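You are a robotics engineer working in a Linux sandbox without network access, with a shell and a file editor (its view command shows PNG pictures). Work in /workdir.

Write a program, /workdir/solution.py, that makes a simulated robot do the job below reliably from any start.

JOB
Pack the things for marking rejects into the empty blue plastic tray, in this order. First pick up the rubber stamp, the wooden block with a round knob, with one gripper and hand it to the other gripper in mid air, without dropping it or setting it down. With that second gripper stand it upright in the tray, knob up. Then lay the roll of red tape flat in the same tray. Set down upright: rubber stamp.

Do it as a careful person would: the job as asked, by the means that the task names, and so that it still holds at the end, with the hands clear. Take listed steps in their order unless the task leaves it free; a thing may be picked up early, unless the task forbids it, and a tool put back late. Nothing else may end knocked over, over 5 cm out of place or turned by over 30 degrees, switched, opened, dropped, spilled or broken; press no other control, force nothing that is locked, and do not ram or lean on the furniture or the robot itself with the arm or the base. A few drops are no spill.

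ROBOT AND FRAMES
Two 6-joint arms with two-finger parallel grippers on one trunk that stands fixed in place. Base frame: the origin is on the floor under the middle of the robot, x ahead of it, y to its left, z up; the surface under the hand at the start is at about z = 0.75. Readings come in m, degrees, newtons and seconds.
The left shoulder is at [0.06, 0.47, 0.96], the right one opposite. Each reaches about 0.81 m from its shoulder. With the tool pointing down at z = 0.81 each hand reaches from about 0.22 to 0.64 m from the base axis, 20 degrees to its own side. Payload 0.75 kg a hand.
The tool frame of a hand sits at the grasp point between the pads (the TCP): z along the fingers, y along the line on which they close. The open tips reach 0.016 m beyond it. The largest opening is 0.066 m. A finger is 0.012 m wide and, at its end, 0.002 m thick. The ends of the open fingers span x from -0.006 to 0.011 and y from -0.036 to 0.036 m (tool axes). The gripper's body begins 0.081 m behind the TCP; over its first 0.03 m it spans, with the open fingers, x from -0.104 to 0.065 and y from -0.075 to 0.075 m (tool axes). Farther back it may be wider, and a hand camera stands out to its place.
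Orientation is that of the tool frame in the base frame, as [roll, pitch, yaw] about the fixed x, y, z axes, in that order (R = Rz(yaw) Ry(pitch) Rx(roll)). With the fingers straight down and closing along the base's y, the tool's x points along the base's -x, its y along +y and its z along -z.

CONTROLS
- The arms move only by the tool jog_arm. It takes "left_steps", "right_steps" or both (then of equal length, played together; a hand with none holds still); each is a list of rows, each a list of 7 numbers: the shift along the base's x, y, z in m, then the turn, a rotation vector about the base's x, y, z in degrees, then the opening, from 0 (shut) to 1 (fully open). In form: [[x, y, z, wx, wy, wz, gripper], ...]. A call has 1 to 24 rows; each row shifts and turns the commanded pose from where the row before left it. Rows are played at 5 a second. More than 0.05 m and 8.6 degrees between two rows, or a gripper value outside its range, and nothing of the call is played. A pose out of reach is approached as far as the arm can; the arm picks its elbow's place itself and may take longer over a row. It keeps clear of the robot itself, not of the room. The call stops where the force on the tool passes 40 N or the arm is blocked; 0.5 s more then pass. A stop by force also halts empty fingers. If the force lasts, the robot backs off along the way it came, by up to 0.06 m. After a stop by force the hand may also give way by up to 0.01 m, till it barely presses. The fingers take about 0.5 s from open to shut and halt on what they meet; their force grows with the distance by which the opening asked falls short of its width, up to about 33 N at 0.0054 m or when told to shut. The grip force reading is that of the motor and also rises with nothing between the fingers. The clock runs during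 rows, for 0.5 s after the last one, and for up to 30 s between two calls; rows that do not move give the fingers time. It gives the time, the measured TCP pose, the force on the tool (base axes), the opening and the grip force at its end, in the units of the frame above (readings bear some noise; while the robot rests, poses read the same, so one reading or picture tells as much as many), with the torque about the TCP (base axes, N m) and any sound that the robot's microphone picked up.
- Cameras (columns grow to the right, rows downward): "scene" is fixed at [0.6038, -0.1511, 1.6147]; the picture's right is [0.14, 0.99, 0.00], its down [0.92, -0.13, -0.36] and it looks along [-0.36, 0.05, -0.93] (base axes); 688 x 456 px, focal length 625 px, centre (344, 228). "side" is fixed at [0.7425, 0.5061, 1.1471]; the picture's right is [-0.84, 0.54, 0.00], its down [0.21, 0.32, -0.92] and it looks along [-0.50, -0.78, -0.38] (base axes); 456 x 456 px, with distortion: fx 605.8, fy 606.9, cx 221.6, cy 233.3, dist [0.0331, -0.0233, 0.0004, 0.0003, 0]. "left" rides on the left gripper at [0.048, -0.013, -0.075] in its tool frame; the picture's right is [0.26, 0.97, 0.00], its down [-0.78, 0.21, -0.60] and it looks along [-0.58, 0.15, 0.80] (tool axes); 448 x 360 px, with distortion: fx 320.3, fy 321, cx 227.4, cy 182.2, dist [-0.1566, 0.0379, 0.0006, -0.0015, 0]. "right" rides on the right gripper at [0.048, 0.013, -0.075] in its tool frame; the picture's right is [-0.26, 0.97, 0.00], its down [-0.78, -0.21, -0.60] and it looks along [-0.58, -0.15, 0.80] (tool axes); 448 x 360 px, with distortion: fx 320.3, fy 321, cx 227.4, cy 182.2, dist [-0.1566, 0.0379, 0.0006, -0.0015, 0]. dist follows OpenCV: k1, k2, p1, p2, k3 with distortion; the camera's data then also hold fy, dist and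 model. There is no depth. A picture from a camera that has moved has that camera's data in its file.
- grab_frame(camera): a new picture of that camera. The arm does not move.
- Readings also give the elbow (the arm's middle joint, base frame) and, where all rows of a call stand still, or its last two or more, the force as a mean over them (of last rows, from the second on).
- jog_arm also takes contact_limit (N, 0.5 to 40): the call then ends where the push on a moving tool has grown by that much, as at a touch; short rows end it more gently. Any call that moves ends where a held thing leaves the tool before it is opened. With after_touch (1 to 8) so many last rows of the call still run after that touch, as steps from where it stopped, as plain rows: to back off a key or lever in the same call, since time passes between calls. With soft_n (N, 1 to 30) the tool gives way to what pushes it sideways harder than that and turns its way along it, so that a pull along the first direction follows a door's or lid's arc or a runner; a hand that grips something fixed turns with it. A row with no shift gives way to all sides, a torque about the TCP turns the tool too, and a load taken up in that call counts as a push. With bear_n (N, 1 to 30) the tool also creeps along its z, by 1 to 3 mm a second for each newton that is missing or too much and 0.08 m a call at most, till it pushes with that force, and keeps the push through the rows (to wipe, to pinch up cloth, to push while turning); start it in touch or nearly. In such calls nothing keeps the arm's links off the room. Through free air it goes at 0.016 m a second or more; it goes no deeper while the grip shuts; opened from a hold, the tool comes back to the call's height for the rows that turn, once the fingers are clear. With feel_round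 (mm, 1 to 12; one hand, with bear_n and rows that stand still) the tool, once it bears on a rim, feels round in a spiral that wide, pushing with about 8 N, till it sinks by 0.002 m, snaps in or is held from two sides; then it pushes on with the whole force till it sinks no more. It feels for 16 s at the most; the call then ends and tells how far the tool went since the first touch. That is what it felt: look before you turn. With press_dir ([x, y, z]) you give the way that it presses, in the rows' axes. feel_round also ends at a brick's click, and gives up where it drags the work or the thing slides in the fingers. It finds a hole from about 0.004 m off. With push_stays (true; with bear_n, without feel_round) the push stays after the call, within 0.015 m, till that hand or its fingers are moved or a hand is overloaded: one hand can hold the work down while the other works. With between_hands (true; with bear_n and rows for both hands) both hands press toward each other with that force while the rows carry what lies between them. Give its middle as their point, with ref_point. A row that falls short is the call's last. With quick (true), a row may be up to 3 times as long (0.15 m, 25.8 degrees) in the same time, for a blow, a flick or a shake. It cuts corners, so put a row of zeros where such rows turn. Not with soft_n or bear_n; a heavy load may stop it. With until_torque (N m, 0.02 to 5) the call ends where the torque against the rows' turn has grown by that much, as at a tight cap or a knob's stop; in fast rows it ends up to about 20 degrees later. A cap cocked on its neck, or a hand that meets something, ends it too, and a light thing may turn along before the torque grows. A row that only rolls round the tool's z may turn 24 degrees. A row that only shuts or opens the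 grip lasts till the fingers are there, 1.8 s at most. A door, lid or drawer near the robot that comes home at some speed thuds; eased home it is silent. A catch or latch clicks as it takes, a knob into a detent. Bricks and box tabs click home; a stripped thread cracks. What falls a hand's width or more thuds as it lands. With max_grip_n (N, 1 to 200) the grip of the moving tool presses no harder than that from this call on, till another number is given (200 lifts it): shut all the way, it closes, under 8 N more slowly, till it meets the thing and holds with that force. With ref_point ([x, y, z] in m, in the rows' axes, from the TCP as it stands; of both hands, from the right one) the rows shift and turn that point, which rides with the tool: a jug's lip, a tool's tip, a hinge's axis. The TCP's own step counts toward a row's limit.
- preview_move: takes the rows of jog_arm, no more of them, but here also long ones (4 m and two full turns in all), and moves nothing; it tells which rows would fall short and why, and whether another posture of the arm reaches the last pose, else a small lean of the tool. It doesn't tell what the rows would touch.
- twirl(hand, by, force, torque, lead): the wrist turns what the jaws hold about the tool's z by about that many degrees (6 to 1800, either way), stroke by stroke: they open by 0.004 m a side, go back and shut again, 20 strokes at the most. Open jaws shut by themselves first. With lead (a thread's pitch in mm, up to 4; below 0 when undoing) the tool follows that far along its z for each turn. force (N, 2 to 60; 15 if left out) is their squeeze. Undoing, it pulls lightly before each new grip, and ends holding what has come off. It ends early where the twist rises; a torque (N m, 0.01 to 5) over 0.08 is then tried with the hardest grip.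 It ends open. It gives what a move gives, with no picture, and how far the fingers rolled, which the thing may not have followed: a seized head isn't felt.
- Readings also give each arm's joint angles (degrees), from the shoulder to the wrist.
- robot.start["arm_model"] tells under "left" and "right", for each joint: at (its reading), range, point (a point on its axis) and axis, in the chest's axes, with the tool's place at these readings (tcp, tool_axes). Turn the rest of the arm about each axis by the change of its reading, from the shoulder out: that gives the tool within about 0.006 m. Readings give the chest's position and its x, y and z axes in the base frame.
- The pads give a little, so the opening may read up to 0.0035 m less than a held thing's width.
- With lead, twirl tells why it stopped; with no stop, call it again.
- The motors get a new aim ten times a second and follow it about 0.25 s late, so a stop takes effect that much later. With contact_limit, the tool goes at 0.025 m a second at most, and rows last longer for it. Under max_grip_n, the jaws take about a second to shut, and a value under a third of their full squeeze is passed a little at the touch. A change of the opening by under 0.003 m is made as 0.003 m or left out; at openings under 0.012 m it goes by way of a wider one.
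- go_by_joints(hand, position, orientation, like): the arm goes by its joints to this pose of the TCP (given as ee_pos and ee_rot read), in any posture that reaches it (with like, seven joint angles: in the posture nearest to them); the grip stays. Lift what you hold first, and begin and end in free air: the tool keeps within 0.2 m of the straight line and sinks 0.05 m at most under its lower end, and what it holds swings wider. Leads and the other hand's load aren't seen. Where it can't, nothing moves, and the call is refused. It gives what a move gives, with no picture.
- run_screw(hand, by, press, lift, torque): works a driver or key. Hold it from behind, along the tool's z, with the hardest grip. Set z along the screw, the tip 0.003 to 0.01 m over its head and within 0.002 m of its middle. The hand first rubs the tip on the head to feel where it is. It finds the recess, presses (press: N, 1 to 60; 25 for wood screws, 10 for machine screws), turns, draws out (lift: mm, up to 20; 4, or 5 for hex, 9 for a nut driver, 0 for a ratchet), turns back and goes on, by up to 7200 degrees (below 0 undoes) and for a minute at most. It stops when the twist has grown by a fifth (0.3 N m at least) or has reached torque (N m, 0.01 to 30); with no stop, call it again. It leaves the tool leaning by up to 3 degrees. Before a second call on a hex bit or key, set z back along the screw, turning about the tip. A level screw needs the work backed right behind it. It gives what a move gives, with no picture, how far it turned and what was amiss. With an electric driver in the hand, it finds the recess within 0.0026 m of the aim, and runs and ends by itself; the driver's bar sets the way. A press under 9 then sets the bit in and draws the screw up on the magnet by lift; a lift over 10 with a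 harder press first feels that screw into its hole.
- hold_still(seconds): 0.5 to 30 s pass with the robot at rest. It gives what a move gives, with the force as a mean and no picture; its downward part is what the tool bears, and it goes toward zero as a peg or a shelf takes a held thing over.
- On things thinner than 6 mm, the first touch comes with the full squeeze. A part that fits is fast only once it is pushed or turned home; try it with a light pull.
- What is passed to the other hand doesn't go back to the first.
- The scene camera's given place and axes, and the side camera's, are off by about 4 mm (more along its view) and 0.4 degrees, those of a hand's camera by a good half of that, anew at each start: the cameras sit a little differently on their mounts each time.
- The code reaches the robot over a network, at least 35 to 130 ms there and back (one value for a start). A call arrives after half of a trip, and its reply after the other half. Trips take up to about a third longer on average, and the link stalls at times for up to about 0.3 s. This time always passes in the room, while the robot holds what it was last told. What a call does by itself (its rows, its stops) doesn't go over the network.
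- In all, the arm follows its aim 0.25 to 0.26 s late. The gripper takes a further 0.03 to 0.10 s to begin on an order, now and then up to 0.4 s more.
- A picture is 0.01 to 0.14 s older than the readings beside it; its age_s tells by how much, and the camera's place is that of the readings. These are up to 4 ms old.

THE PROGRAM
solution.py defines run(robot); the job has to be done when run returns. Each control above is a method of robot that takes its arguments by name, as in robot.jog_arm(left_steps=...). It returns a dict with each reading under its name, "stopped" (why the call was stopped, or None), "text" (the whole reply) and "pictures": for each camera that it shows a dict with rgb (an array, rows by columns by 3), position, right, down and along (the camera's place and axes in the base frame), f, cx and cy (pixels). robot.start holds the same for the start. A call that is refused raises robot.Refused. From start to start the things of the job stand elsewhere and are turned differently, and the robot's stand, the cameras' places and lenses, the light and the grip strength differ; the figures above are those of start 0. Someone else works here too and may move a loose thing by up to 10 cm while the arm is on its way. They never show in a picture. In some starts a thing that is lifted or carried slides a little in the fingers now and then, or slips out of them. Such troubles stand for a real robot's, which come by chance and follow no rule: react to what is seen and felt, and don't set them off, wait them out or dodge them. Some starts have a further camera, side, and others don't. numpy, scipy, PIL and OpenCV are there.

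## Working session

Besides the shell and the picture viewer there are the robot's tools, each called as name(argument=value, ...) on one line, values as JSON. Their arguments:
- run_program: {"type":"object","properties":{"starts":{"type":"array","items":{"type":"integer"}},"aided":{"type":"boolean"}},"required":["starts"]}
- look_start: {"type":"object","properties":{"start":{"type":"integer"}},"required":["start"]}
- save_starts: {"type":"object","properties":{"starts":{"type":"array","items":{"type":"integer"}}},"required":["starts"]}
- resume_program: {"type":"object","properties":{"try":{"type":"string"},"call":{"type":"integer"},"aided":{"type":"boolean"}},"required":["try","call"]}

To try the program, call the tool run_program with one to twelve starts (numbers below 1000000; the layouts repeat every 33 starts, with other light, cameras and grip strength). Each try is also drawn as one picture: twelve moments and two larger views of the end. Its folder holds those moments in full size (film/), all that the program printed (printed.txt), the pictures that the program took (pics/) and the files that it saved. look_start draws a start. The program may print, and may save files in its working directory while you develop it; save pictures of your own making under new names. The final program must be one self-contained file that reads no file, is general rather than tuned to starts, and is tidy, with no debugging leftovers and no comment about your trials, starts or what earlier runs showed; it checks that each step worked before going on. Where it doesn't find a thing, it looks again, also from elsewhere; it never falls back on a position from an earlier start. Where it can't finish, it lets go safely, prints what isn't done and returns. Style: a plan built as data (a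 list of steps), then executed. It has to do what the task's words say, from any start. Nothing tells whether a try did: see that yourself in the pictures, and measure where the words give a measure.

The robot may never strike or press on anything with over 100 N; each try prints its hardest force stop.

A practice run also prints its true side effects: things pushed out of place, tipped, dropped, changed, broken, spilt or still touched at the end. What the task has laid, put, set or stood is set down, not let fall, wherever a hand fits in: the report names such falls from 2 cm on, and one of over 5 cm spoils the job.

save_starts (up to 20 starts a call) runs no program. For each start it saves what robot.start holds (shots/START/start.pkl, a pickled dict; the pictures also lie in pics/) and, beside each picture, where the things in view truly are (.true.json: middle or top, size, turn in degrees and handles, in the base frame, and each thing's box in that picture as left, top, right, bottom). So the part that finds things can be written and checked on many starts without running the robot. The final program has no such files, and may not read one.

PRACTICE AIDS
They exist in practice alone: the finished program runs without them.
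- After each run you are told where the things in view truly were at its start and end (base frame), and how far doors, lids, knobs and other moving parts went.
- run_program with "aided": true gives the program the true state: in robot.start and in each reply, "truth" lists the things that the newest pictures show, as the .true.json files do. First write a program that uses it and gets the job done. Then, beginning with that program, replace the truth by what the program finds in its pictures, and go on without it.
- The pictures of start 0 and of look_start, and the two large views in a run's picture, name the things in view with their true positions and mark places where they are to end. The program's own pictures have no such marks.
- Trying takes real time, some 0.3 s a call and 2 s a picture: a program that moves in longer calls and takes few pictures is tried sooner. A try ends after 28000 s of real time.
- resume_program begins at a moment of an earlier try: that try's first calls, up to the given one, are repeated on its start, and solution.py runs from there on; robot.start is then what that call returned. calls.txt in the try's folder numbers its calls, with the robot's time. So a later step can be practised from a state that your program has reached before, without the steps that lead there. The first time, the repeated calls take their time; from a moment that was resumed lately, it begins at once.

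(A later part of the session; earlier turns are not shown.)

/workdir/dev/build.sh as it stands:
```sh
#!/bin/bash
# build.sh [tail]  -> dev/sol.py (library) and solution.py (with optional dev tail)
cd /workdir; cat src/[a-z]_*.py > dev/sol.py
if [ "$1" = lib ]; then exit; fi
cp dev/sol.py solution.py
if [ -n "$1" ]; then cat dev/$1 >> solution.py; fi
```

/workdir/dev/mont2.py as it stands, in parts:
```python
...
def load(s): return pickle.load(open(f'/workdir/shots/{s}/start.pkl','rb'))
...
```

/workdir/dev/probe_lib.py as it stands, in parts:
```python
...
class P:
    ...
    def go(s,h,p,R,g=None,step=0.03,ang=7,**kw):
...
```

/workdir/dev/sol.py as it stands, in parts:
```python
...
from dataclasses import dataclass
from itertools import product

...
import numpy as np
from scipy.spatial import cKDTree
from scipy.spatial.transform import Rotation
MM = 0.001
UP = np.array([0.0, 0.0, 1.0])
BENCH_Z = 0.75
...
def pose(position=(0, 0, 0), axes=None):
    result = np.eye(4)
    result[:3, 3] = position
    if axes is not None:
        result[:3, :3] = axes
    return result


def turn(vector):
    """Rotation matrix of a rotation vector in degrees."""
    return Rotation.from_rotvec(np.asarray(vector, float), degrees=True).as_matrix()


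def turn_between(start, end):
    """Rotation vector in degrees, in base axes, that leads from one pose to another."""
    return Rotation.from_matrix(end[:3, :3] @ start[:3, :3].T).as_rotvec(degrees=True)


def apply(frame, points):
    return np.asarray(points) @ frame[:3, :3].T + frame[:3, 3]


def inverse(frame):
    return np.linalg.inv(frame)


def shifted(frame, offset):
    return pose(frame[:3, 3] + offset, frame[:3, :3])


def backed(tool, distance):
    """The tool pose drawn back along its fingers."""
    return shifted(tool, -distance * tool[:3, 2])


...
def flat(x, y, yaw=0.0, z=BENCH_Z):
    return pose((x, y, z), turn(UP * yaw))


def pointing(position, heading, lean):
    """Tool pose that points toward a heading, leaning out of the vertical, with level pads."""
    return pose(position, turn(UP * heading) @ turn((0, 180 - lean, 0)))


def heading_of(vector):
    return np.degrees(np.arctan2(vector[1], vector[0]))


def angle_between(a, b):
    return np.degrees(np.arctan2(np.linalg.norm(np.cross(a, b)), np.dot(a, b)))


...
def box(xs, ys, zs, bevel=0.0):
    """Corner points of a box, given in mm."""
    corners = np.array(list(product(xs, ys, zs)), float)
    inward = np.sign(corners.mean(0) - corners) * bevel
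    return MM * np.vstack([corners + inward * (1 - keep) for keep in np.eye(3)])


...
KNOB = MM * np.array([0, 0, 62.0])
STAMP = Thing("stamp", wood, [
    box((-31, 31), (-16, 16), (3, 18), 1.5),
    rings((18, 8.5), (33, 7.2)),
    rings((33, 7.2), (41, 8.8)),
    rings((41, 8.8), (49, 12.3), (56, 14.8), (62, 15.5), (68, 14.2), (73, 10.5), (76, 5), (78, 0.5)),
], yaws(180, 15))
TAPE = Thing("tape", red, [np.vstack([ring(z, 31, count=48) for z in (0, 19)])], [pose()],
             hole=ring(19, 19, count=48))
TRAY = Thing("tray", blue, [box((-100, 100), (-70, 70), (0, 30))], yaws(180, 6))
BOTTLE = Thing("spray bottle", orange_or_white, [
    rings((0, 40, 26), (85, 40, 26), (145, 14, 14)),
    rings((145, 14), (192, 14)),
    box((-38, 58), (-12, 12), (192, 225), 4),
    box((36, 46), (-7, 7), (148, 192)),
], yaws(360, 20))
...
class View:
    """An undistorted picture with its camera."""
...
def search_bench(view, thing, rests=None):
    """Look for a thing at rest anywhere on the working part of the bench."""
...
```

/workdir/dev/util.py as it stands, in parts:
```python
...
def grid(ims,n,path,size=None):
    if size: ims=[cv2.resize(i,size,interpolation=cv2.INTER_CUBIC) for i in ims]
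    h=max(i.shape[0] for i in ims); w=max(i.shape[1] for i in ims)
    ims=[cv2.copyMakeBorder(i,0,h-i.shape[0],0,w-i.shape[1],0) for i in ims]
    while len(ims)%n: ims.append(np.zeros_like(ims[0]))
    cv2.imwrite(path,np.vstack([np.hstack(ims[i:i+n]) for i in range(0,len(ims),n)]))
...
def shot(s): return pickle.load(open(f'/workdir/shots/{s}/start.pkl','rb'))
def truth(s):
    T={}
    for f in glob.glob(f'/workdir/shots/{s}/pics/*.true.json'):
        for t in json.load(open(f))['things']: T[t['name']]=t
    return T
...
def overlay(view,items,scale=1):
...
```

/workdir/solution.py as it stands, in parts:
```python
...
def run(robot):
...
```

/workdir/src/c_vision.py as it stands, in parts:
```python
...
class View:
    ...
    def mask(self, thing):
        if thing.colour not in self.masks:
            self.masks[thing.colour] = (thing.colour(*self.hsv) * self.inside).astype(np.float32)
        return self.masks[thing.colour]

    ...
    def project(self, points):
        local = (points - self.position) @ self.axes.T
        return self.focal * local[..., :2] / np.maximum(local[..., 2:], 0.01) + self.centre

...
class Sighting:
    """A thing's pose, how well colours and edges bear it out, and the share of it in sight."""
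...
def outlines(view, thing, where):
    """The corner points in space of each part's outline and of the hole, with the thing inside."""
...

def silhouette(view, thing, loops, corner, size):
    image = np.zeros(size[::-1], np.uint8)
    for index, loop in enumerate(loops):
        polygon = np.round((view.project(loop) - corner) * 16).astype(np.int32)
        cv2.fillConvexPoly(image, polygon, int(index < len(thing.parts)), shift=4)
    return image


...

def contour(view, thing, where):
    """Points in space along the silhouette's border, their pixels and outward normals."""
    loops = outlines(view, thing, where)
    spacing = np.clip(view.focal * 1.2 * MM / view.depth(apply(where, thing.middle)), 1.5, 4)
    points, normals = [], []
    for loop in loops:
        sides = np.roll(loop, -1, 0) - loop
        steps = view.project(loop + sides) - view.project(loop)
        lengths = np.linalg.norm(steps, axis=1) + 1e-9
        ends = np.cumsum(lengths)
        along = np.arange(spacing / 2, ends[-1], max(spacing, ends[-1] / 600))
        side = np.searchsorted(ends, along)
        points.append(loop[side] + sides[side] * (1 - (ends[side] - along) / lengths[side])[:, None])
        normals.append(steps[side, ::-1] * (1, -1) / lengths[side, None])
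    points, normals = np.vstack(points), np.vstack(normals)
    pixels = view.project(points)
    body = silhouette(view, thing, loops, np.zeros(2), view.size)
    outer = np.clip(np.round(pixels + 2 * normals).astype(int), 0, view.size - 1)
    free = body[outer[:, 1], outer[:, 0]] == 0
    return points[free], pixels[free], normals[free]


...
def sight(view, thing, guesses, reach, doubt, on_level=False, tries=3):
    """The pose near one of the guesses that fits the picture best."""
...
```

```bash
cat /tmp/bash_jobs.1000/14fcea32b02f/stdout; kill -- -$(cat /tmp/bash_jobs.1000/14fcea32b02f/pid); cd /workdir/dev; cat > prof.py <<'E'
from util import *
import sol,time,cProfile,pstats
v=sol.View(shot(0)['pictures']['scene'])
for th in (sol.STAMP,sol.TAPE,sol.TRAY,sol.BOTTLE):
    t0=time.time(); f=sol.search_bench(v,th); print(th.name,time.time()-t0,f.pose[:3,3],f.colour,f.edges,flush=True)
cProfile.run('sol.search_bench(v,sol.STAMP)','/tmp/p'); pstats.Stats('/tmp/p').sort_stats('tottime').print_stats(6)
E
timeout 200 python3 prof.py
```

```text
 0 |  -5   -6    0 c0.92 e0.89 s0.93 |  -6   -6    0 c0.91 e0.94 s0.98 |  -6   -5   -0 c0.93 e0.93 s0.96 | -13  -13   -1 c0.63 e0.77 s0.64 13.5s
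 1 |  -5   10    0 c0.96 e0.92 s0.94 |  -5   10    0 c0.91 e0.90 s0.99 |  -5   11    0 c0.94 e0.95 s1.00 | -12    3   -0 c0.61 e0.68 s0.27 11.2s
 2 |  -9   -4    1 c0.93 e0.79 s0.94 |  -8   -5    0 c0.90 e0.94 s0.98 |  -8   -6    0 c0.94 e0.73 s1.00 | -17  -10   -3 c0.56 e0.65 s0.99 14.8s
 3 |  -2   -7    0 c0.88 e0.89 s0.94 |  -2   -9    0 c0.92 e0.93 s0.95 |  -6   -7    1 c0.94 e0.76 s0.98 |  -8  -12    0 c0.59 e0.73 s0.92 17.4s
 4 |   0   -1    1 c0.93 e0.77 s0.96 |  -2   -0    0 c0.91 e0.94 s1.00 |  -0    1    0 c0.90 e0.96 s0.82 |  -7   -6   -5 c0.65 e0.58 s0.99 16.7s
 5 |  -6    5   -0 c0.93 e0.90 s0.93 |  -6    5    0 c0.92 e0.94 s0.99 |  -6    5   -0 c0.95 e0.94 s1.00 | -13   -1   -3 c0.66 e0.40 s0.67 9.9s
 6 |  -0   -3   -0 c0.92 e0.89 s0.94 |  -2   -2    0 c0.86 e0.90 s0.87 |  -1   -0   -0 c0.94 e0.63 s1.00 |  -1   -5 -179 c0.50 e0.63 s0.28 10.9s
 7 |  -2   -2    0 c0.92 e0.86 s0.90 |  -1   -1    0 c0.95 e0.93 s0.99 |  -1   -2   -0 c0.91 e0.96 s0.97 |  -9   -6   -1 c0.65 e0.58 s0.96 10.9s
 8 |   4    2   -1 c0.93 e0.77 s0.93 |   4    2    0 c0.92 e0.94 s0.98 |   3    4   -0 c0.91 e0.96 s1.00 |   0   -3  178 c0.68 e0.78 s0.86 12.6s
 9 |  -0   -1    1 c0.94 e0.84 s0.96 |  -1   -1    0 c0.90 e0.91 s1.00 |  -0    0   -0 c0.90 e0.94 s0.99 |  -6   -7   -7 c0.52 e0.41 s0.95 14.5s
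10 |   4   -5    0 c0.93 e0.89 s0.94 |   3   -6    0 c0.92 e0.91 s0.99 |   5   -3    0 c0.85 e0.88 s0.93 |  -2  -11   -1 c0.66 e0.74 s0.96 5.3s
11 |   5   -5   -1 c0.92 e0.85 s0.91 |   6   -6    0 c0.91 e0.94 s0.96 |   6   -8    1 c0.94 e0.57 s1.00 | -11  -22   13 c0.34 e0.47 s0.29 13.1s
12 |  -3    0    0 c0.96 e0.88 s0.95 |  -3   -0    0 c0.91 e0.93 s0.99 |  -6    4    0 c0.70 e0.81 s0.97 |  -8   -6    1 c0.59 e0.69 s0.93 18.2s
13 |  11    2    4 c0.91 e0.86 s0.96 |  10    1    0 c0.90 e0.92 s0.97 |  10    2    0 c0.90 e0.60 s0.97 |   5   -3   -1 c0.53 e0.65 s0.84 9.9s
14 |  -4    6    2 c0.92 e0.83 s0.96 |  -4    5    0 c0.93 e0.94 s1.00 |  -4    6    0 c0.74 e0.92 s0.96 |  -9   -0   -1 c0.66 e0.49 s0.99 15.9s
15 |  -7   -8   -1 c0.95 e0.90 s0.94 |  -7  -10    0 c0.94 e0.94 s1.00 |  -8   -6   -0 c0.87 e0.93 s0.91 | -11  -13   -2 c0.65 e0.59 s0.98 16.5s
16 |  -1    2   -1 c0.93 e0.88 s0.99 |  -3    4    0 c0.89 e0.94 s1.00 |  -1    6   -0 c0.86 e0.97 s1.00 |  -7   -4   -8 c0.69 e0.56 s0.99 12.9s
17 |   9    1   -2 c0.93 e0.91 s0.97 |   8    1    0 c0.93 e0.94 s0.99 |   9    4   -0 c0.87 e0.68 s1.00 |   0   -6   -3 c0.68 e0.64 s0.98 12.2s
18 |  -2    1    1 c0.90 e0.89 s0.89 |  -1    1    0 c0.92 e0.93 s0.96 |  -3   -1   -0 c0.96 e0.92 s1.00 | -11   -5   -2 c0.62 e0.59 s0.98 11.4s
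19 |  -6    5    2 c0.89 e0.76 s0.78 |  -5    3    0 c0.91 e0.94 s0.96 |  -7    1   -0 c0.89 e0.66 s1.00 | -14   -2  179 c0.55 e0.60 s0.81 10.6s
20 |   1    3    1 c0.93 e0.90 s0.95 |   1    2    0 c0.89 e0.94 s0.98 |   1    2    0 c0.88 e0.73 s0.99 |  -4   -5   -7 c0.65 e0.62 s0.49 12.7s
21 |  -1    2    3 c0.92 e0.87 s0.94 |  -1    2    0 c0.87 e0.88 s0.75 |  -2    0   -1 c0.92 e0.70 s1.00 |  -9   -2   -2 c0.64 e0.59 s0.96 14.8s
22 |  -1   -4   -0 c0.90 e0.86 s0.97 |  -3   -6    0 c0.90 e0.94 s0.98 |  -2   -4   -0 c0.91 e0.97 s1.00 |  -8  -10   -2 c0.64 e0.61 s0.97 20.4s
23 |  -5   -2    0 c0.94 e0.91 s0.96 |  -5   -3    0 c0.87 e0.93 s0.99 |  -6   -0    0 c0.78 e0.87 s0.99 | -10   -7    1 c0.64 e0.70 s0.37 17.0s
24 |   7    4   -1 c0.85 e0.75 s0.97 |   8    5    0 c0.90 e0.91 s0.99 |  10    7   -1 c0.90 e0.57 s0.96 |  -0    0  179 c0.45 e0.71 s0.47 12.5s
25 |   0   -2    1 c0.91 e0.84 s0.94 |  -2   -3    0 c0.90 e0.91 s0.98 |  -2    1    1 c0.92 e0.90 s1.00 |  -7  -10  179 c0.66 e0.72 s0.57 19.9s
26 |  -6    4   -0 c0.93 e0.91 s0.92 |  -7    4    0 c0.88 e0.92 s0.78 |  -6    5   -0 c0.93 e0.94 s1.00 | -12   -6  179 c0.64 e0.55 s0.23 21.5s
27 |  -4    1    1 c0.91 e0.78 s0.96 |  -4    1    0 c0.90 e0.94 s0.98 |  -3    3    0 c0.92 e0.94 s0.97 |  -8   -4  178 c0.63 e0.54 s0.91 21.4s
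28 |  -5   -1    1 c0.92 e0.89 s0.91 |  -6   -2    0 c0.93 e0.94 s0.97 |  -7   -0   -0 c0.92 e0.97 s1.00 | -10   -8   -2 c0.67 e0.58 s0.68 19.5s
29 |  -2    6   -0 c0.94 e0.92 s0.91 |  -2    5    0 c0.92 e0.94 s0.98 |  -3    7    1 c0.88 e0.97 s1.00 |  -6   -0  179 c0.58 e0.69 s0.82 17.9s
30 |  -2   -1   -1 c0.91 e0.88 s0.98 |  -3   -1    0 c0.91 e0.94 s1.00 |  -0   -0   -0 c0.86 e0.86 s0.93 |  -8   -9   -2 c0.63 e0.57 s0.96 14.1s
31 |  -3    1    2 c0.92 e0.87 s0.93 |  -4    1    0 c0.94 e0.89 s0.97 |  -5    4   -0 c0.89 e0.88 s0.94 | -10   -5   -1 c0.72 e0.73 s0.90 13.6s
32 |   3   -0    1 c0.93 e0.90 s0.91 |   4   -1    0 c0.94 e0.91 s0.96 |   1    1   -0 c0.87 e0.79 s1.00 |  -4   -7    2 c0.57 e0.70 s0.90 13.3s
33 |  -3    7    1 c0.91 e0.78 s0.94 |  -3    7    0 c0.92 e0.87 s0.97 |  -6    6   -0 c0.87 e0.64 s0.70 | -13    2   -2 c0.60 e0.60 s0.99 17.7s
34 |   6   -3    0 c0.96 e0.88 s0.93 |   5   -4    0 c0.93 e0.92 s1.00 |   6   -2    0 c0.90 e0.83 s1.00 |   9  -18    0 c0.41 e0.40 s0.99 13.0s
35 |  -6   -3    0 c0.95 e0.90 s0.93 |  -6   -3    0 c0.90 e0.94 s0.98 |  -7    0    0 c0.90 e0.89 s1.00 | -12   -8   -3 c0.52 e0.40 s0.83 16.5s
36 |   5    2   -0 c0.95 e0.79 s0.96 |   2    3    0 c0.93 e0.94 s1.00 |   4    4   -0 c0.90 e0.97 s1.00 |  -4   -6   -3 c0.62 e0.53 s0.99 20.0s
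37 |  -4   -4    0 c0.93 e0.86 s0.92 |  -6   -4    0 c0.94 e0.94 s0.99 |  -4   -2    0 c0.90 e0.73 s0.97 | -10  -12   -8 c0.56 e0.45 s0.38 14.4s
38 |  -6   -1   -0 c0.95 e0.89 s0.92 |  -7   -2    0 c0.92 e0.92 s0.99 |  -7    3    0 c0.89 e0.87 s1.00 | -13  -11  178 c0.63 e0.73 s0.62 12.8s
39 |   7   -3    3 c0.87 e0.87 s0.92 |   7   -3    0 c0.95 e0.94 s0.98 |   6   -3    0 c0.95 e0.95 s1.00 |   1   -7   -4 c0.54 e0.53 s0.99 14.3s
stamp 0.4992663860321045 [ 0.50374532 -0.18683304  0.74999961] 0.9190989136695862 0.8918918918918919
tape 0.06116795539855957 [ 0.37500924 -0.23628516  0.75000028] 0.906287670135498 0.9390243902439024
tray 9.804478406906128 [0.51111039 0.00205812 0.75000044] 0.9329451322555542 0.9256965944272446
spray bottle 1.5806870460510254 [ 0.56026213 -0.26037071  0.75000006] 0.6333490610122681 0.7727272727272727
Fri Dec 25 02:12:18 2026    /tmp/p

         124601 function calls in 0.541 seconds

   Ordered by: internal time
   List reduced from 161 to 6 due to restriction <6>

   ncalls  tottime  percall  cumtime  percall filename:lineno(function)
      928    0.262    0.000    0.262    0.000 {matchTemplate}
     4882    0.038    0.000    0.038    0.000 /workdir/dev/sol.py:206(project)
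      658    0.028    0.000    0.028    0.000 {warpAffine}
      426    0.023    0.000    0.464    0.001 /workdir/dev/sol.py:249(match)
     4880    0.022    0.000    0.022    0.000 {method 'reduce' of 'numpy.ufunc' objects}
     1896    0.016    0.000    0.016    0.000 {convexHull}

bash: kill: (-1422) - No such process
```

```bash
cd /workdir/dev; python3 - <<'E'
p='../src/c_vision.py'; s=open(p).read()
a=s.index('def silhouette('); b=s.index('def contour(')
s=s[:a]+'''def silhouette(view, thing, loops, corner, size, cell=1):
    image = np.zeros(size[::-1], np.uint8)
    for index, loop in enumerate(loops):
        polygon = np.round((view.project(loop) / cell - corner) * 16).astype(np.int32)
        cv2.fillConvexPoly(image, polygon, int(index < len(thing.parts)), shift=4)
    return image


def window(image, corner, size, cell):
    """A cut-out of the image, counted in cells of so many pixels."""
    return cv2.warpAffine(image, np.float32([[1 / cell, 0, -corner[0]], [0, 1 / cell, -corner[1]]]),
                          tuple(map(int, size)), flags=cv2.INTER_NEAREST)


def match(view, thing, where, reach, on_level=False):
    """Slide the thing's silhouette over the picture by up to reach and score its colours."""
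    middle = apply(where, thing.middle)
    depth = view.depth(middle)
    if depth < 0.04:
        return Sighting(where, 0, 0, 0)
    loops = outlines(view, thing, where)
    pixels = np.clip(view.project(np.vstack(loops)), -view.size / 2, 1.5 * view.size)
    cell = max(1, int(np.ptp(pixels, axis=0).max() / 45))
    band = int(np.clip(7 * MM * view.focal / depth / cell, 3, 6))
    slide = int(reach * view.focal / depth / cell)
    corner = np.floor(pixels.min(0) / cell).astype(int) - band
    size = np.ceil(pixels.max(0) / cell).astype(int) + band - corner
    colour = window(view.mask(thing), corner - slide, size + 2 * slide, cell)
    body = silhouette(view, thing, loops, corner, size, cell)
    around = cv2.dilate(body, cv2.getStructuringElement(cv2.MORPH_ELLIPSE, (2 * band + 1,) * 2)) - body
    if colour.sum() <= 0.1 * body.sum() or not around.any():
        return Sighting(where, 0, 0, 0)
    known = np.maximum(window(view.known, corner - slide, size + 2 * slide, cell), colour)

    def share(image, region):
        return cv2.matchTemplate(image, np.float32(region / region.sum()), cv2.TM_CCORR)

    shown = share(known, body)
    score = (1.1 * share(colour, body) / (shown + 0.1)
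             - 0.8 * share(colour, around) / (share(known, around) + 0.1))
    row, column = np.unravel_index(np.argmax(score), score.shape)
    ray = view.ray(view.project(middle) + cell * np.array([column - slide, row - slide]))
    if on_level:
        depth = (middle[2] - view.position[2]) / min(ray[2], -0.05)
    return Sighting(shifted(where, view.position + depth * ray - middle),
                    float(score[row, column]), 0, float(shown[row, column]))


'''+s[b:]
open(p,'w').write(s)
E
./build.sh lib; python3 prof.py | head -4; cat > t_hand.py <<'E'
from util import *
import sol
from sol import *
np.set_printoptions(precision=1,suppress=True)
L=pickle.load(open('../runs/003_start1/log.pkl','rb'))
out=[]
G=flat(0.506,-0.111,0)
for i in range(4):
    v=View(L[i][2]['pictures']['right'])
    f=sight(v,STAMP,[G],0.03,(.01,.01,.01,4,4,4))
    print((f.pose[:3,3]-G[:3,3])*1e3,(apply(f.pose,KNOB)-apply(G,KNOB))*1e3,turn_between(G,f.pose),f.colour,f.edges,f.shown)
    out.append(overlay(v,[(STAMP,f.pose)],2)[40:500,300:800])
grid(out,4,'a.png')
E
python3 t_hand.py
```

```text
stamp 0.5561873912811279 [ 0.50374532 -0.18683304  0.74999961] 0.919098973274231 0.8918918918918919
tape 0.06372427940368652 [ 0.37500924 -0.23628516  0.75000028] 0.906287670135498 0.9390243902439024
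tray 2.0420937538146973 [0.51110829 0.00206043 0.75000043] 0.9413793087005615 0.9256965944272446
spray bottle 0.7075080871582031 [ 0.56026347 -0.26036136  0.75000006] 0.6248385906219482 0.7727272727272727
[  8.3 -21.1  -0.2] [  9.  -17.9  -0.3] [-3.   0.6 -1.4] 0.8683750033378601 0.8026315789473685 0.6211603879928589
[  9.9 -18.1  -1.9] [ 10.4 -15.4  -2. ] [-2.5  0.4 -1.2] 0.9037312865257263 0.8733333333333333 0.7584339380264282
[ 11.8 -16.8  -2.5] [ 12.4 -14.   -2.5] [-2.6  0.5 -2. ] 0.8903627395629883 0.8509316770186336 0.8566460609436035
[ 12.7 -15.5  -3.1] [ 13.2 -13.   -3.2] [-2.2  0.4 -1.4] 0.8819217085838318 0.7906976744186046 0.8929845690727234Exception ignored on flushing sys.stdout:
BrokenPipeError: [Errno 32] Broken pipe
```

View /workdir/dev/a.png

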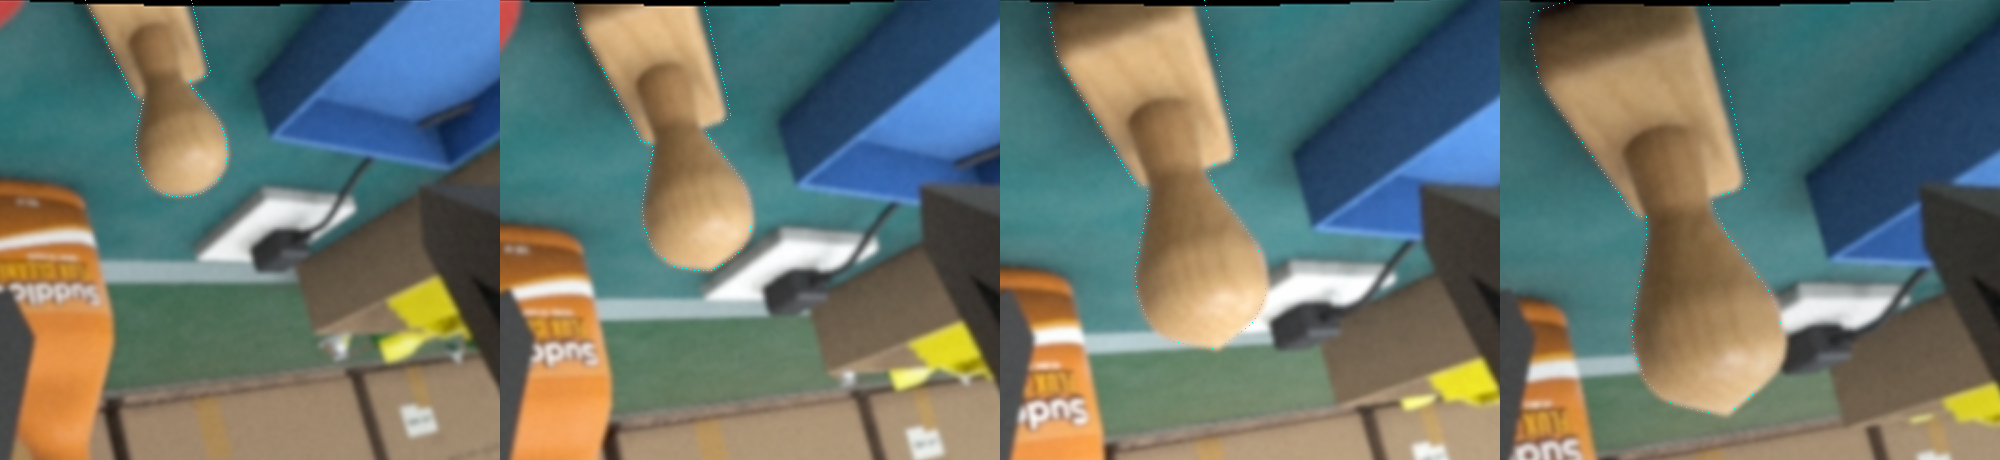

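```bash
cd /workdir/src; sed -i 's/^from scipy.spatial import cKDTree/from scipy.spatial import ConvexHull/; s/^from itertools import product/from functools import lru_cache\nfrom itertools import product/' a_geometry.py
cat > d_body.py <<'E'
# ---------------------------------------------------------------- the robot's body and reach

FULL_OPENING = 66 * MM


def skin(parts, spacing):
    """Points spread over the faces of convex parts."""
    points = []
    for part in parts:
        for a, b, c in part[ConvexHull(part).simplices]:
            count = int(max(map(np.linalg.norm, (a - b, b - c, c - a))) / spacing) + 2
            s, t = np.meshgrid(*[np.linspace(0, 1, count)] * 2)
            keep = s + t <= 1.001
            points.append(a + np.outer(s[keep], b - a) + np.outer(t[keep], c - a))
    points = np.vstack(points)
    return points[np.unique(np.round(points / spacing), axis=0, return_index=True)[1]]


class Solid:
    """Convex parts that can tell how far points are from them."""

    def __init__(self, parts, spacing):
        self.corners = np.vstack(parts)
        self.points = skin(parts, spacing)
        faces = [np.unique(ConvexHull(part).equations.round(5), axis=0) for part in parts]
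        self.faces = np.vstack(faces)
        self.firsts = np.cumsum([0] + [len(planes) for planes in faces[:-1]])

    def clearance(self, where, points):
        if not len(points):
            return 1.0
        heights = apply(inverse(where), points) @ self.faces[:, :3].T + self.faces[:, 3]
        return np.maximum.reduceat(heights, self.firsts, axis=1).min()

    def height(self, where):
        return apply(where, self.corners)[:, 2].min() - BENCH_Z


def finger(side, opening):
    """One finger, as sections (z, x from, x to, y from, y to) in mm in the tool frame."""
    sections = [(16, -3, 8, 0, 2), (0, -8, 11, 0, 7), (-40, -25, 20, 2, 22), (-60, -32, 30, 4, 24),
                (-81, -24, 24, 4, 24)]
    return np.array([(x * MM, side * (y * MM + opening / 2), z * MM) for z, x0, x1, y0, y1 in sections
                     for x, y in product((x0, x1), (y0, y1))])


HOUSING_PARTS = [
    box((-28, 28), (-75, 75), (-115, -81)),
    box((-32, 32), (-35, 35), (-225, -115)),
    box((28, 65), (-23, 23), (-95, -72)),
    box((-104, -28), (-23, 23), (-135, -92)),
]
HOUSING = Solid(HOUSING_PARTS, 12 * MM)


@lru_cache(maxsize=None)
def gripper(opening):
    return Solid(HOUSING_PARTS + [finger(-1, opening), finger(1, opening)], 7 * MM)


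@lru_cache(maxsize=None)
def solid(thing):
    """The room that a thing takes up, whichever of its ends points forward."""
    if thing is TRAY:
        walls = [box((-100, 100), (y - 1.5, y + 1.5), (0, 30)) for y in (-68.5, 68.5)]
        return Solid(walls + [box((x - 1.5, x + 1.5), (-70, 70), (0, 30)) for x in (-98.5, 98.5)], 7 * MM)
    turned = [part * (-1, -1, 1) for part in thing.parts]
    return Solid(thing.parts + turned, (12 if thing is BOTTLE else 7) * MM)


def shortfall(value, least, ample):
    """Cost of a margin: nothing when it is ample, 1 at the least that will do, steep below that."""
    lack = max(0.0, (ample - value) / (ample - least))
    return lack ** 2 + (10 * lack if lack > 1 else 0)


class ArmModel:
    """Where an arm's elbow and wrist are for a tool pose, and how near its limits it is then."""

    def __init__(self, model, chest):
        points = np.asarray(model["point"], float) + chest
        self.shoulder, elbow, wrist = points[[1, 3, 5]]
        self.upper = np.linalg.norm(elbow - self.shoulder)
        self.fore = np.linalg.norm(wrist - elbow)
        self.hand = np.linalg.norm(np.asarray(model["tcp"]) + chest - wrist)
        self.most_pitch = angle_between(elbow - self.shoulder, UP) + model["range"][1][1] - model["at"][1]

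    def joints(self, tool):
        wrist = backed(tool, self.hand)[:3, 3]
        span = wrist - self.shoulder
        length = np.linalg.norm(span)
        hinge = np.cross(UP, span) / np.linalg.norm(span[:2])
        cosine = (self.upper ** 2 + length ** 2 - self.fore ** 2) / (2 * self.upper * length)
        cosine = min(cosine, 1.0)
        raised = cosine * span + np.sqrt(1 - cosine ** 2) * np.cross(span, hinge)
        return self.shoulder + self.upper * raised / length, wrist, hinge

    def strain(self, tool):
        """Cost of a pose for being near full stretch, a straight wrist or a joint's end."""
        elbow, wrist, hinge = self.joints(tool)
        bend_axis = np.cross(wrist - elbow, tool[:3, 2])
        bend = angle_between(wrist - elbow, tool[:3, 2])
        slack = self.upper + self.fore - np.linalg.norm(wrist - self.shoulder)
        return (shortfall(slack, 15 * MM, 50 * MM)
                + shortfall(self.most_pitch - angle_between(elbow - self.shoulder, UP), 3, 10)
                + shortfall(bend, 10, 25) + shortfall(126 - bend, 5, 15)
                + shortfall(175 - angle_between(hinge, bend_axis), 30, 60)
                + shortfall(175 - angle_between(bend_axis, tool[:3, 1]), 15, 40))

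    def clearance(self, tool, opening, points):
        """Distance of the gripper and the forearm from the points."""
        if not len(points):
            return 1.0
        elbow, wrist, _ = self.joints(tool)
        share = np.clip((points - elbow) @ (wrist - elbow) / self.fore ** 2, 0, 1)
        forearm = np.linalg.norm(points - elbow - np.outer(share, wrist - elbow), axis=1).min() - 40 * MM
        return min(forearm, gripper(opening).clearance(tool, points))


E
cat > e_grasps.py <<'E'
# ---------------------------------------------------------------- choosing grasps and places

TRAY_FLOOR = 3 * MM
TRAY_INSIDE = MM * np.array([97.0, 67.0])
TAPE_RADIUS = 31 * MM
TAPE_WALL = 23.5 * MM
KNOB_RELEASE = 48 * MM
BLOCK_OPENING = 56 * MM
BLOCK_RELEASE = 44 * MM
WALL_OPENING = 34 * MM
BLOCK_LEAN = 40


def knob_grasp(stamp, heading, lean):
    """The tool on the knob; heading and lean count from the stamp's length and its upright."""
    return stamp @ backed(pointing(KNOB, heading, lean), 1 * MM)


def block_grasp(stamp):
    """The tool astride the block's forward end, leaning away from the knob."""
    return stamp @ pointing(MM * np.array([28, 0, 20]), 180, BLOCK_LEAN)


def wall_grasp(tape, heading, lean, side):
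    """The tool on the roll's wall, with one finger in the hole and the other outside."""
    tool = tape @ pointing((0, 0, 0), heading, lean)
    fingertip = apply(tool, MM * np.array([2.5, 0, 16]))
    aim = apply(tape, MM * np.array([0, 0, 8])) + side * TAPE_WALL * tool[:3, 1] + 0.1 * MM * lean * np.cross(tool[:3, 1], tape[:3, 2])
    return shifted(tool, aim - fingertip)


def cheapest(options):
    """The (cost, choice) pair of least cost."""
    return min(options, key=lambda option: option[0])


def hands_apart(giver, taker):
    """Clearance between the two grippers while the left closes in and the right lets go."""
    stages = [(giver, 31 * MM, backed(taker, 15 * MM), BLOCK_OPENING),
              (giver, 31 * MM, taker, BLOCK_OPENING), (giver, 31 * MM, taker, 30 * MM),
              (giver, KNOB_RELEASE, taker, 30 * MM)]
    return min(gripper(left_opening).clearance(left, apply(right, gripper(right_opening).points))
               for right, right_opening, left, left_opening in stages)


@lru_cache(maxsize=None)
def handover_cost(heading, lean):
    """Cost of a knob grasp for the room it leaves the other hand at the block's better end."""
    heading = (heading + 90) % 180 - 90
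    return shortfall(hands_apart(knob_grasp(pose(), heading, lean), block_grasp(pose())), 3 * MM, 14 * MM)


def hand_cost(arm, tool, opening, tall, low, clutter=45 * MM):
    """Cost of a tool pose: the arm's strain and its nearness to tall things and to low ones."""
    return (arm.strain(tool) + shortfall(arm.clearance(tool, opening, tall), 10 * MM, 40 * MM)
            + shortfall(gripper(opening).clearance(tool, low), 3 * MM, 15 * MM)
            + shortfall(HOUSING.height(tool), clutter - 12 * MM, clutter + 8 * MM))


def choose_knob_grasp(arm, stamp, tall, low):
    options = []
    for heading, lean in product(range(0, 360, 10), (45, 50, 55, 60)):
        tool = knob_grasp(stamp, heading, lean)
        if arm.strain(tool) < 50:
            off_length = abs((heading + 90) % 180 - 90)
            cost = (hand_cost(arm, tool, FULL_OPENING, tall, low) + handover_cost(heading, lean)
                    + 0.5 * hand_cost(arm, backed(tool, 70 * MM), FULL_OPENING, tall, low)
                    + 0.3 * (off_length / 90) ** 2 + 0.03 * abs(lean - 55) / 5)
            options.append((cost, (heading, lean)))
    return cheapest(options + [(np.inf, None)])


def choose_meeting(right, left, held, spots, tall):
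    """Where and how the stamp, held so in the right hand, is offered: the stamp's pose."""
    options = []
    for spot, height, yaw in product(spots, (0.07, 0.11), range(0, 360, 10)):
        stamp = flat(*spot, yaw, BENCH_Z + height)
        giver, taker = stamp @ inverse(held), block_grasp(stamp)
        cost = right.strain(giver) + left.strain(taker)
        if cost < 30:
            cost += (0.5 * (right.strain(backed(giver, 60 * MM)) + left.strain(backed(taker, 80 * MM)))
                     + shortfall(right.clearance(giver, KNOB_RELEASE, tall), 30 * MM, 70 * MM)
                     + shortfall(right.clearance(backed(giver, 60 * MM), KNOB_RELEASE, tall), 30 * MM, 70 * MM)
                     + shortfall(left.clearance(taker, BLOCK_OPENING, tall), 30 * MM, 70 * MM)
                     + shortfall(min(HOUSING.height(giver), HOUSING.height(taker)), 60 * MM, 90 * MM) + height)
            options.append((cost, stamp))
    return cheapest(options + [(np.inf, None)])


def wall_margin(tray, points):
    return (TRAY_INSIDE - np.abs(apply(inverse(tray), points)[:, :2])).min()


def floor_spots(tray, spacing=10):
    return [apply(tray, (x * MM, y * MM, TRAY_FLOOR))
            for x, y in product(range(-60, 61, spacing), range(-30, 31, spacing))]


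def level_distance(spots, points):
    """For each spot, how far the nearest of the points is, seen from above."""
    if not len(points):
        return np.ones(len(spots))
    return np.linalg.norm(np.asarray(spots)[:, None, :2] - points[None, :, :2], axis=2).min(1)


def tape_room(tray, spots, taken):
    """For each spot, the free margin round a roll that lies there."""
    walls = (TRAY_INSIDE - np.abs(apply(inverse(tray), spots)[:, :2])).min(1)
    return np.minimum(walls, level_distance(spots, taken)) - TAPE_RADIUS


def choose_stamp_place(left, tray, held, marks, tall):
    """The stamp's pose in the tray, within reach and leaving room for the tape."""
    spots = floor_spots(tray)
    walls = apply(tray, solid(TRAY).points)
    toward = heading_of(tray[:3, 3] - left.shoulder)
    footprint = box((-31, 0, 31), (-16, 16), (0,))
    options = []
    for spot, swing in product(spots, range(-45, 46, 15)):
        stamp = pose(spot, turn(UP * (toward + swing + 180)))
        tool = stamp @ inverse(held)
        foot = apply(stamp, footprint)
        margin = min(wall_margin(tray, foot), level_distance(foot, marks).min())
        cost = (left.strain(tool) + shortfall(margin, 8 * MM, 30 * MM) + 0.1 * (swing / 45) ** 2
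                + shortfall(tape_room(tray, spots, np.vstack([foot, marks])).max(), 6 * MM, 24 * MM))
        options.append((cost, stamp))
    options.sort(key=lambda option: option[0])
    return cheapest(
        (cost + shortfall(gripper(BLOCK_RELEASE).clearance(stamp @ inverse(held), walls), 3 * MM, 18 * MM)
         + shortfall(left.clearance(stamp @ inverse(held), BLOCK_RELEASE, tall), 15 * MM, 40 * MM), stamp)
        for cost, stamp in options[:300])


def choose_tape_place(right, tray, held, taken, tall):
    """The tape's pose in the tray, for a roll that sits so in the right hand."""
    spots = floor_spots(tray)
    room = tape_room(tray, spots, taken)
    walls = apply(tray, solid(TRAY).points)
    toward = heading_of(tray[:3, 3] - right.shoulder) - heading_of(inverse(held)[:3, 1]) + 90
    options = []
    for index, swing in product(np.argsort(-room)[:8], range(-45, 46, 15)):
        tape = pose(spots[index], turn(UP * (toward + swing)))
        tool = tape @ inverse(held)
        cost = right.strain(tool) + shortfall(room[index], 4 * MM, 24 * MM) + 0.1 * (swing / 45) ** 2
        if cost < 30:
            cost += (shortfall(gripper(WALL_OPENING).clearance(tool, walls), 2 * MM, 15 * MM)
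                     + shortfall(right.clearance(tool, WALL_OPENING, tall), 8 * MM, 35 * MM))
        options.append((cost, tape))
    return cheapest(options)


def choose_wall_grasp(right, tape, tray, taken, tall, low):
    """The most upright grasp on the roll that also reaches its place in the tray."""
    options = []
    for lean, side in product(range(10, 41, 5), (-1, 1)):
        held = inverse(wall_grasp(pose(), 0, lean, side))
        placing = choose_tape_place(right, tray, held, taken, tall)[0] + (lean / 40) ** 2
        for heading in range(0, 360, 15):
            tool = wall_grasp(tape, heading, lean, side)
            if right.strain(tool) < 30:
                cost = (hand_cost(right, tool, WALL_OPENING, tall, low, 35 * MM)
                        + 0.5 * hand_cost(right, shifted(tool, 80 * MM * UP), WALL_OPENING, tall, low)
                        + 0.2 * (angle_between(tool[:3, 2] * (1, 1, 0), (tape[:3, 3] - right.shoulder) * (1, 1, 0)) / 90) ** 2)
                options.append((cost + placing, (heading, lean, side)))
    return cheapest(options + [(np.inf, None)])


E
cd ../dev; ./build.sh lib; cat > t_plan.py <<'E'
from util import *
from sol import *
import time,sys
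d=shot(0); R=ArmModel(d['arm_model']['right'],np.array(d['chest position'])); Lf=ArmModel(d['arm_model']['left'],np.array(d['chest position']))
print(R.upper,R.fore,R.hand,R.most_pitch,Lf.most_pitch)
for lean in (45,50,55,60): print(lean,[round(1e3*hands_apart(knob_grasp(pose(),h,lean),block_grasp(pose()))) for h in range(0,100,10)])
def P(T,n,dy=0): t=T[n]; return flat(*t['centre'][:2],t['yaw']+dy)
for s in range(33):
    t0=time.time()
    T=truth(s); st=P(T,'rubber stamp'); tp=P(T,'insulating tape'); tr=P(T,'finished goods tray',90); bo=shifted(P(T,'flux cleaner spray',180),(-.006,-.006,0))
    tall=apply(bo,solid(BOTTLE).points); low=np.vstack([apply(tr,solid(TRAY).points),apply(tp,solid(TAPE).points)])
    c,(h,l)=choose_knob_grasp(R,st,tall,low); tool=knob_grasp(st,h,l)
    line='%2d pick c%.2f h%4.0f d%3d l%d clr%3.0f str%.1f'%(s,c,heading_of(tool[:3,2]),(h+90)%180-90,l,1e3*R.clearance(tool,FULL_OPENING,tall),R.strain(tool))
    held=inverse(knob_grasp(pose(),(h+90)%180-90,l))
    spots=[(a*tp[:2,3]+(1-a)*tr[:2,3]) for a in (0.5,0.7,0.9)]
    c,m=choose_meeting(R,Lf,held,spots,tall)
    line+=' |meet c%.2f %.2f %.2f %.2f y%3.0f'%(c,*m[:3,3],heading_of(m[:3,0]))
    held=inverse(block_grasp(pose())); marks=np.zeros((0,3))
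    c,p=choose_stamp_place(Lf,tr,held,marks,tall); u=apply(inverse(tr),p[:3,3])*1e3
    line+=' |place c%.2f %3.0f %3.0f h%3.0f w%2.0f str%.1f'%(c,u[0],u[1],heading_of(-p[:3,0]),1e3*gripper(BLOCK_RELEASE).clearance(block_grasp(p),apply(tr,solid(TRAY).points)),Lf.strain(block_grasp(p)))
    sp=apply(p,solid(STAMP).points); tall2=np.vstack([tall,sp])
    c,(h,l,sd)=choose_wall_grasp(R,tp,tr,sp,tall2,apply(tr,solid(TRAY).points)); tool=wall_grasp(tp,h,l,sd)
    c2,q=choose_tape_place(R,tr,inverse(wall_grasp(pose(),0,l,sd)),sp,tall2); u=apply(inverse(tr),q[:3,3])*1e3
    line+=' |tape c%.2f h%4.0f l%d s%2d clr%3.0f c%.2f %3.0f %3.0f h%3.0f'%(c,heading_of(tool[:3,2]),l,sd,1e3*R.clearance(tool,WALL_OPENING,tall),c2,u[0],u[1],heading_of(q[:3,0]))
    print(line,'%.0fs'%(time.time()-t0),flush=True)
E
timeout 550 python3 t_plan.py
```

```text
0.3058864004822706 0.2999774991561867 0.19971011491659615 81.23372860765281 81.21881886421382
45 [17, 12, 9, 6, 6, 5, 5, 3, 1, -5]
50 [16, 12, 9, 6, 6, 5, 4, 3, 0, -6]
55 [16, 12, 8, 5, 5, 6, 5, 3, 0, -7]
60 [16, 12, 8, 5, 4, 5, 4, 2, 0, -7]
 0 pick c0.63 h -51 d 50 l55 clr 44 str0.0 |meet c42.11 0.45 -0.11 0.86 y 90 |place c0.20  40  20 h-30 w14 str0.0 |tape c0.59 h  -2 l25 s 1 clr 85 c0.16 -30 -20 h 46 2s
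 1 pick c0.01 h   0 d  0 l55 clr 64 str0.0 |meet c25.87 0.50 -0.06 0.86 y 90 |place c0.20  40 -10 h-56 w14 str0.0 |tape c2.06 h  12 l40 s 1 clr 85 c0.88 -40 -10 h 61 2s
 2 pick c1.55 h -18 d-70 l45 clr 22 str0.0 |meet c0.08 0.47 -0.06 0.82 y 90 |place c0.18 -40  -0 h-58 w16 str0.0 |tape c1.04 h   0 l30 s 1 clr 78 c0.43  40  20 h 47 2s
 3 pick c0.94 h -13 d-50 l55 clr 23 str0.0 |meet c0.09 0.44 -0.13 0.82 y110 |place c0.20  40  20 h-30 w14 str0.0 |tape c0.58 h   9 l25 s 1 clr 71 c0.16 -30 -20 h 46 2s
 4 pick c0.64 h  -8 d-50 l55 clr 40 str0.0 |meet c0.86 0.46 -0.15 0.82 y110 |place c0.60 -20  20 h-34 w10 str0.0 |tape c0.29 h  30 l10 s 1 clr 82 c0.22  50 -20 h 72 2s
 5 pick c0.74 h -49 d 50 l55 clr 30 str0.0 |meet c14.66 0.45 -0.07 0.86 y 80 |place c0.38  40  10 h-32 w14 str0.2 |tape c0.61 h  30 l20 s 1 clr 77 c0.36 -40 -20 h 64 1s
 6 pick c1.02 h -22 d-60 l55 clr 27 str0.0 |meet c1.98 0.47 -0.13 0.82 y110 |place c0.19  40  10 h-35 w14 str0.0 |tape c0.92 h   2 l30 s 1 clr 36 c0.21 -40 -10 h 61 1s
 7 pick c0.66 h -13 d-50 l55 clr 35 str0.0 |meet c0.10 0.44 -0.12 0.82 y110 |place c0.20  40  20 h-30 w14 str0.0 |tape c0.58 h  20 l20 s 1 clr 76 c0.32 -30 -20 h 61 1s
 8 pick c0.63 h -25 d 50 l55 clr 46 str0.0 |meet c2.02 0.44 -0.07 0.86 y 80 |place c0.23  40  20 h-19 w16 str0.0 |tape c0.28 h  42 l10 s 1 clr101 c0.21 -30 -20 h 65 1s
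 9 pick c0.76 h -20 d-50 l55 clr 29 str0.0 |meet c0.29 0.48 -0.12 0.82 y110 |place c0.15 -40 -10 h-49 w16 str0.0 |tape c0.37 h  15 l20 s 1 clr 75 c0.11  40  10 h 44 2s
10 pick c0.01 h -25 d  0 l55 clr 46 str0.0 |meet c1.04 0.46 -0.07 0.82 y 80 |place c0.29  40  10 h-25 w15 str0.1 |tape c2.89 h  15 l40 s 1 clr105 c1.71 -40 -10 h 63 1s
11 pick c0.05 h -13 d-10 l55 clr 41 str0.0 |meet c13.16 0.49 -0.07 0.86 y 90 |place c0.59  50 -10 h-45 w10 str0.2 |tape c0.25 h  48 l20 s 1 clr102 c0.00 -40 -10 h 44 2s
12 pick c0.74 h -42 d 50 l55 clr 43 str0.1 |meet c14.24 0.43 -0.09 0.86 y 80 |place c0.27 -40  10 h-63 w17 str0.1 |tape c0.70 h  15 l20 s 1 clr 72 c0.43  40   0 h 49 2s
13 pick c0.24 h -32 d  0 l55 clr 26 str0.0 |meet c37.13 0.48 -0.11 0.86 y100 |place c0.19  40  10 h-35 w14 str0.0 |tape c0.85 h  29 l15 s 1 clr 23 c0.33 -40 -10 h 46 2s
14 pick c0.63 h  -9 d-50 l55 clr 49 str0.0 |meet c0.26 0.47 -0.09 0.82 y110 |place c0.19 -40 -10 h-28 w16 str0.1 |tape c0.88 h   3 l35 s 1 clr 76 c0.08  40  10 h 62 1s
15 pick c0.72 h -31 d 40 l45 clr 34 str0.0 |meet c39.87 0.46 -0.14 0.86 y100 |place c0.16  40 -20 h-39 w15 str0.0 |tape c2.21 h  73 l40 s 1 clr 82 c1.03 -40 -20 h 60 1sTraceback (most recent call last):
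  File "/workdir/dev/t_plan.py", line 17, in <module>
    line+=' |meet c%.2f %.2f %.2f %.2f y%3.0f'%(c,*m[:3,3],heading_of(m[:3,0]))
                                                   ~^^^^^^
TypeError: 'NoneType' object is not subscriptable
```

```bash
cd /workdir/dev; cat > t_apart.py <<'E'
from sol import *
import sol
from scipy.spatial import cKDTree
G={}
def pts(o):
    if o not in G: G[o]=skin(HOUSING_PARTS+[finger(-1,o),finger(1,o)],2*MM)
    return G[o]
TR={}
def d(r,ro,l,lo):
    if lo not in TR: TR[lo]=cKDTree(pts(lo))
    P=apply(inverse(l)@r,pts(ro)); P=P[np.linalg.norm(P,axis=1)<0.2][::2]
    dd,i=TR[lo].query(P,distance_upper_bound=0.04); k=dd.argmin(); return dd[k],P[k]
for th2,s,back in ((40,28,1),(45,28,1),(40,31,1),(45,31,1),(45,31,4),(50,30,1)):
    L=pointing(MM*np.array([s,0,2+16*np.cos(np.radians(th2))+8*np.sin(np.radians(th2))]),180,th2)
    print(th2,s,back,'housing',round(1e3*(HOUSING.height(L)+BENCH_Z)))
    for h in (0,30,50,70,90):
        r=backed(pointing(KNOB,h,55),back*MM)
        print('   ',h,[(round(1e3*x[0]) if x[0]<1 else 99,np.round(x[1]*1e3).astype(int).tolist()) for x in (d(r,31*MM,L,56*MM),d(r,31*MM,L,30*MM),d(r,44*MM,L,30*MM))])
E
python3 t_apart.py
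```

```text
40 28 1 housing 33
    0 [(20, [-34, 18, -19]), (16, [-34, 18, -19]), (16, [-34, 22, -19])]
    30 [(21, [-31, 15, -14]), (13, [-28, 10, -18]), (8, [-26, 14, -25])]
    50 [(19, [-34, 20, -17]), (13, [-29, 11, -17]), (7, [-23, 13, -18])]
    70 [(12, [-32, 30, -25]), (11, [-29, 16, -20]), (5, [-23, 16, -24])]
    90 [(0, [-29, 46, -50]), (0, [-26, 37, -41]), (0, [-23, 33, -35])]
45 28 1 housing 24
    0 [(23, [-36, -18, -16]), (19, [-36, -18, -16]), (19, [-36, 24, -16])]
    30 [(23, [-31, 14, -10]), (15, [-29, 11, -11]), (10, [-29, 14, -23])]
    50 [(21, [-33, 18, -14]), (15, [-28, 9, -13]), (10, [-24, 11, -16])]
    70 [(15, [-33, 26, -21]), (14, [-31, 16, -19]), (8, [-27, 18, -24])]
    90 [(1, [-28, 73, -87]), (1, [-28, 73, -87]), (0, [-24, 27, -37])]
40 31 1 housing 33
    0 [(23, [-36, -18, -17]), (19, [-36, -18, -17]), (19, [-36, 24, -17])]
    30 [(23, [-32, 14, -11]), (15, [-31, 8, -21]), (10, [-29, 14, -23])]
    50 [(21, [-34, 18, -14]), (16, [-30, 9, -14]), (10, [-24, 11, -16])]
    70 [(15, [-34, 30, -23]), (14, [-32, 17, -20]), (8, [-27, 16, -23])]
    90 [(0, [-28, 67, -93]), (0, [-28, 67, -93]), (0, [-28, 67, -93])]
45 31 1 housing 24
    0 [(25, [-38, 18, -14]), (22, [-38, 18, -14]), (22, [-38, 22, -14])]
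    30 [(25, [-32, 13, -8]), (18, [-34, 10, -15]), (13, [-31, 14, -21])]
    50 [(23, [-36, 18, -11]), (18, [-30, 7, -11]), (12, [-26, 11, -14])]
    70 [(18, [-35, 26, -19]), (16, [-32, 12, -15]), (10, [-28, 16, -20])]
    90 [(0, [-28, 73, -87]), (0, [-28, 73, -87]), (0, [-28, 73, -87])]
45 31 4 housing 24
    0 [(28, [-41, 18, -14]), (25, [-41, 18, -14]), (25, [-41, 22, -14])]
    30 [(26, [-33, 13, -8]), (20, [-36, 9, -19]), (15, [-34, 15, -21])]
    50 [(25, [-37, 18, -11]), (19, [-31, 7, -11]), (13, [-27, 11, -14])]
    70 [(19, [-37, 28, -20]), (17, [-34, 14, -16]), (11, [-30, 18, -20])]
    90 [(1, [-29, 76, -91]), (1, [-29, 76, -91]), (1, [-29, 76, -91])]
50 30 1 housing 15
    0 [(26, [-39, -18, -12]), (23, [-39, -18, -12]), (23, [-39, 24, -12])]
    30 [(25, [-31, 11, -7]), (19, [-31, 11, -7]), (15, [-29, 17, -11])]
    50 [(24, [-36, 18, -9]), (19, [-30, 7, -9]), (13, [-27, 11, -13])]
    70 [(20, [-38, 30, -18]), (18, [-34, 14, -15]), (12, [-29, 14, -18])]
    90 [(3, [-29, 77, -83]), (3, [-29, 77, -83]), (3, [-29, 77, -83])]
```

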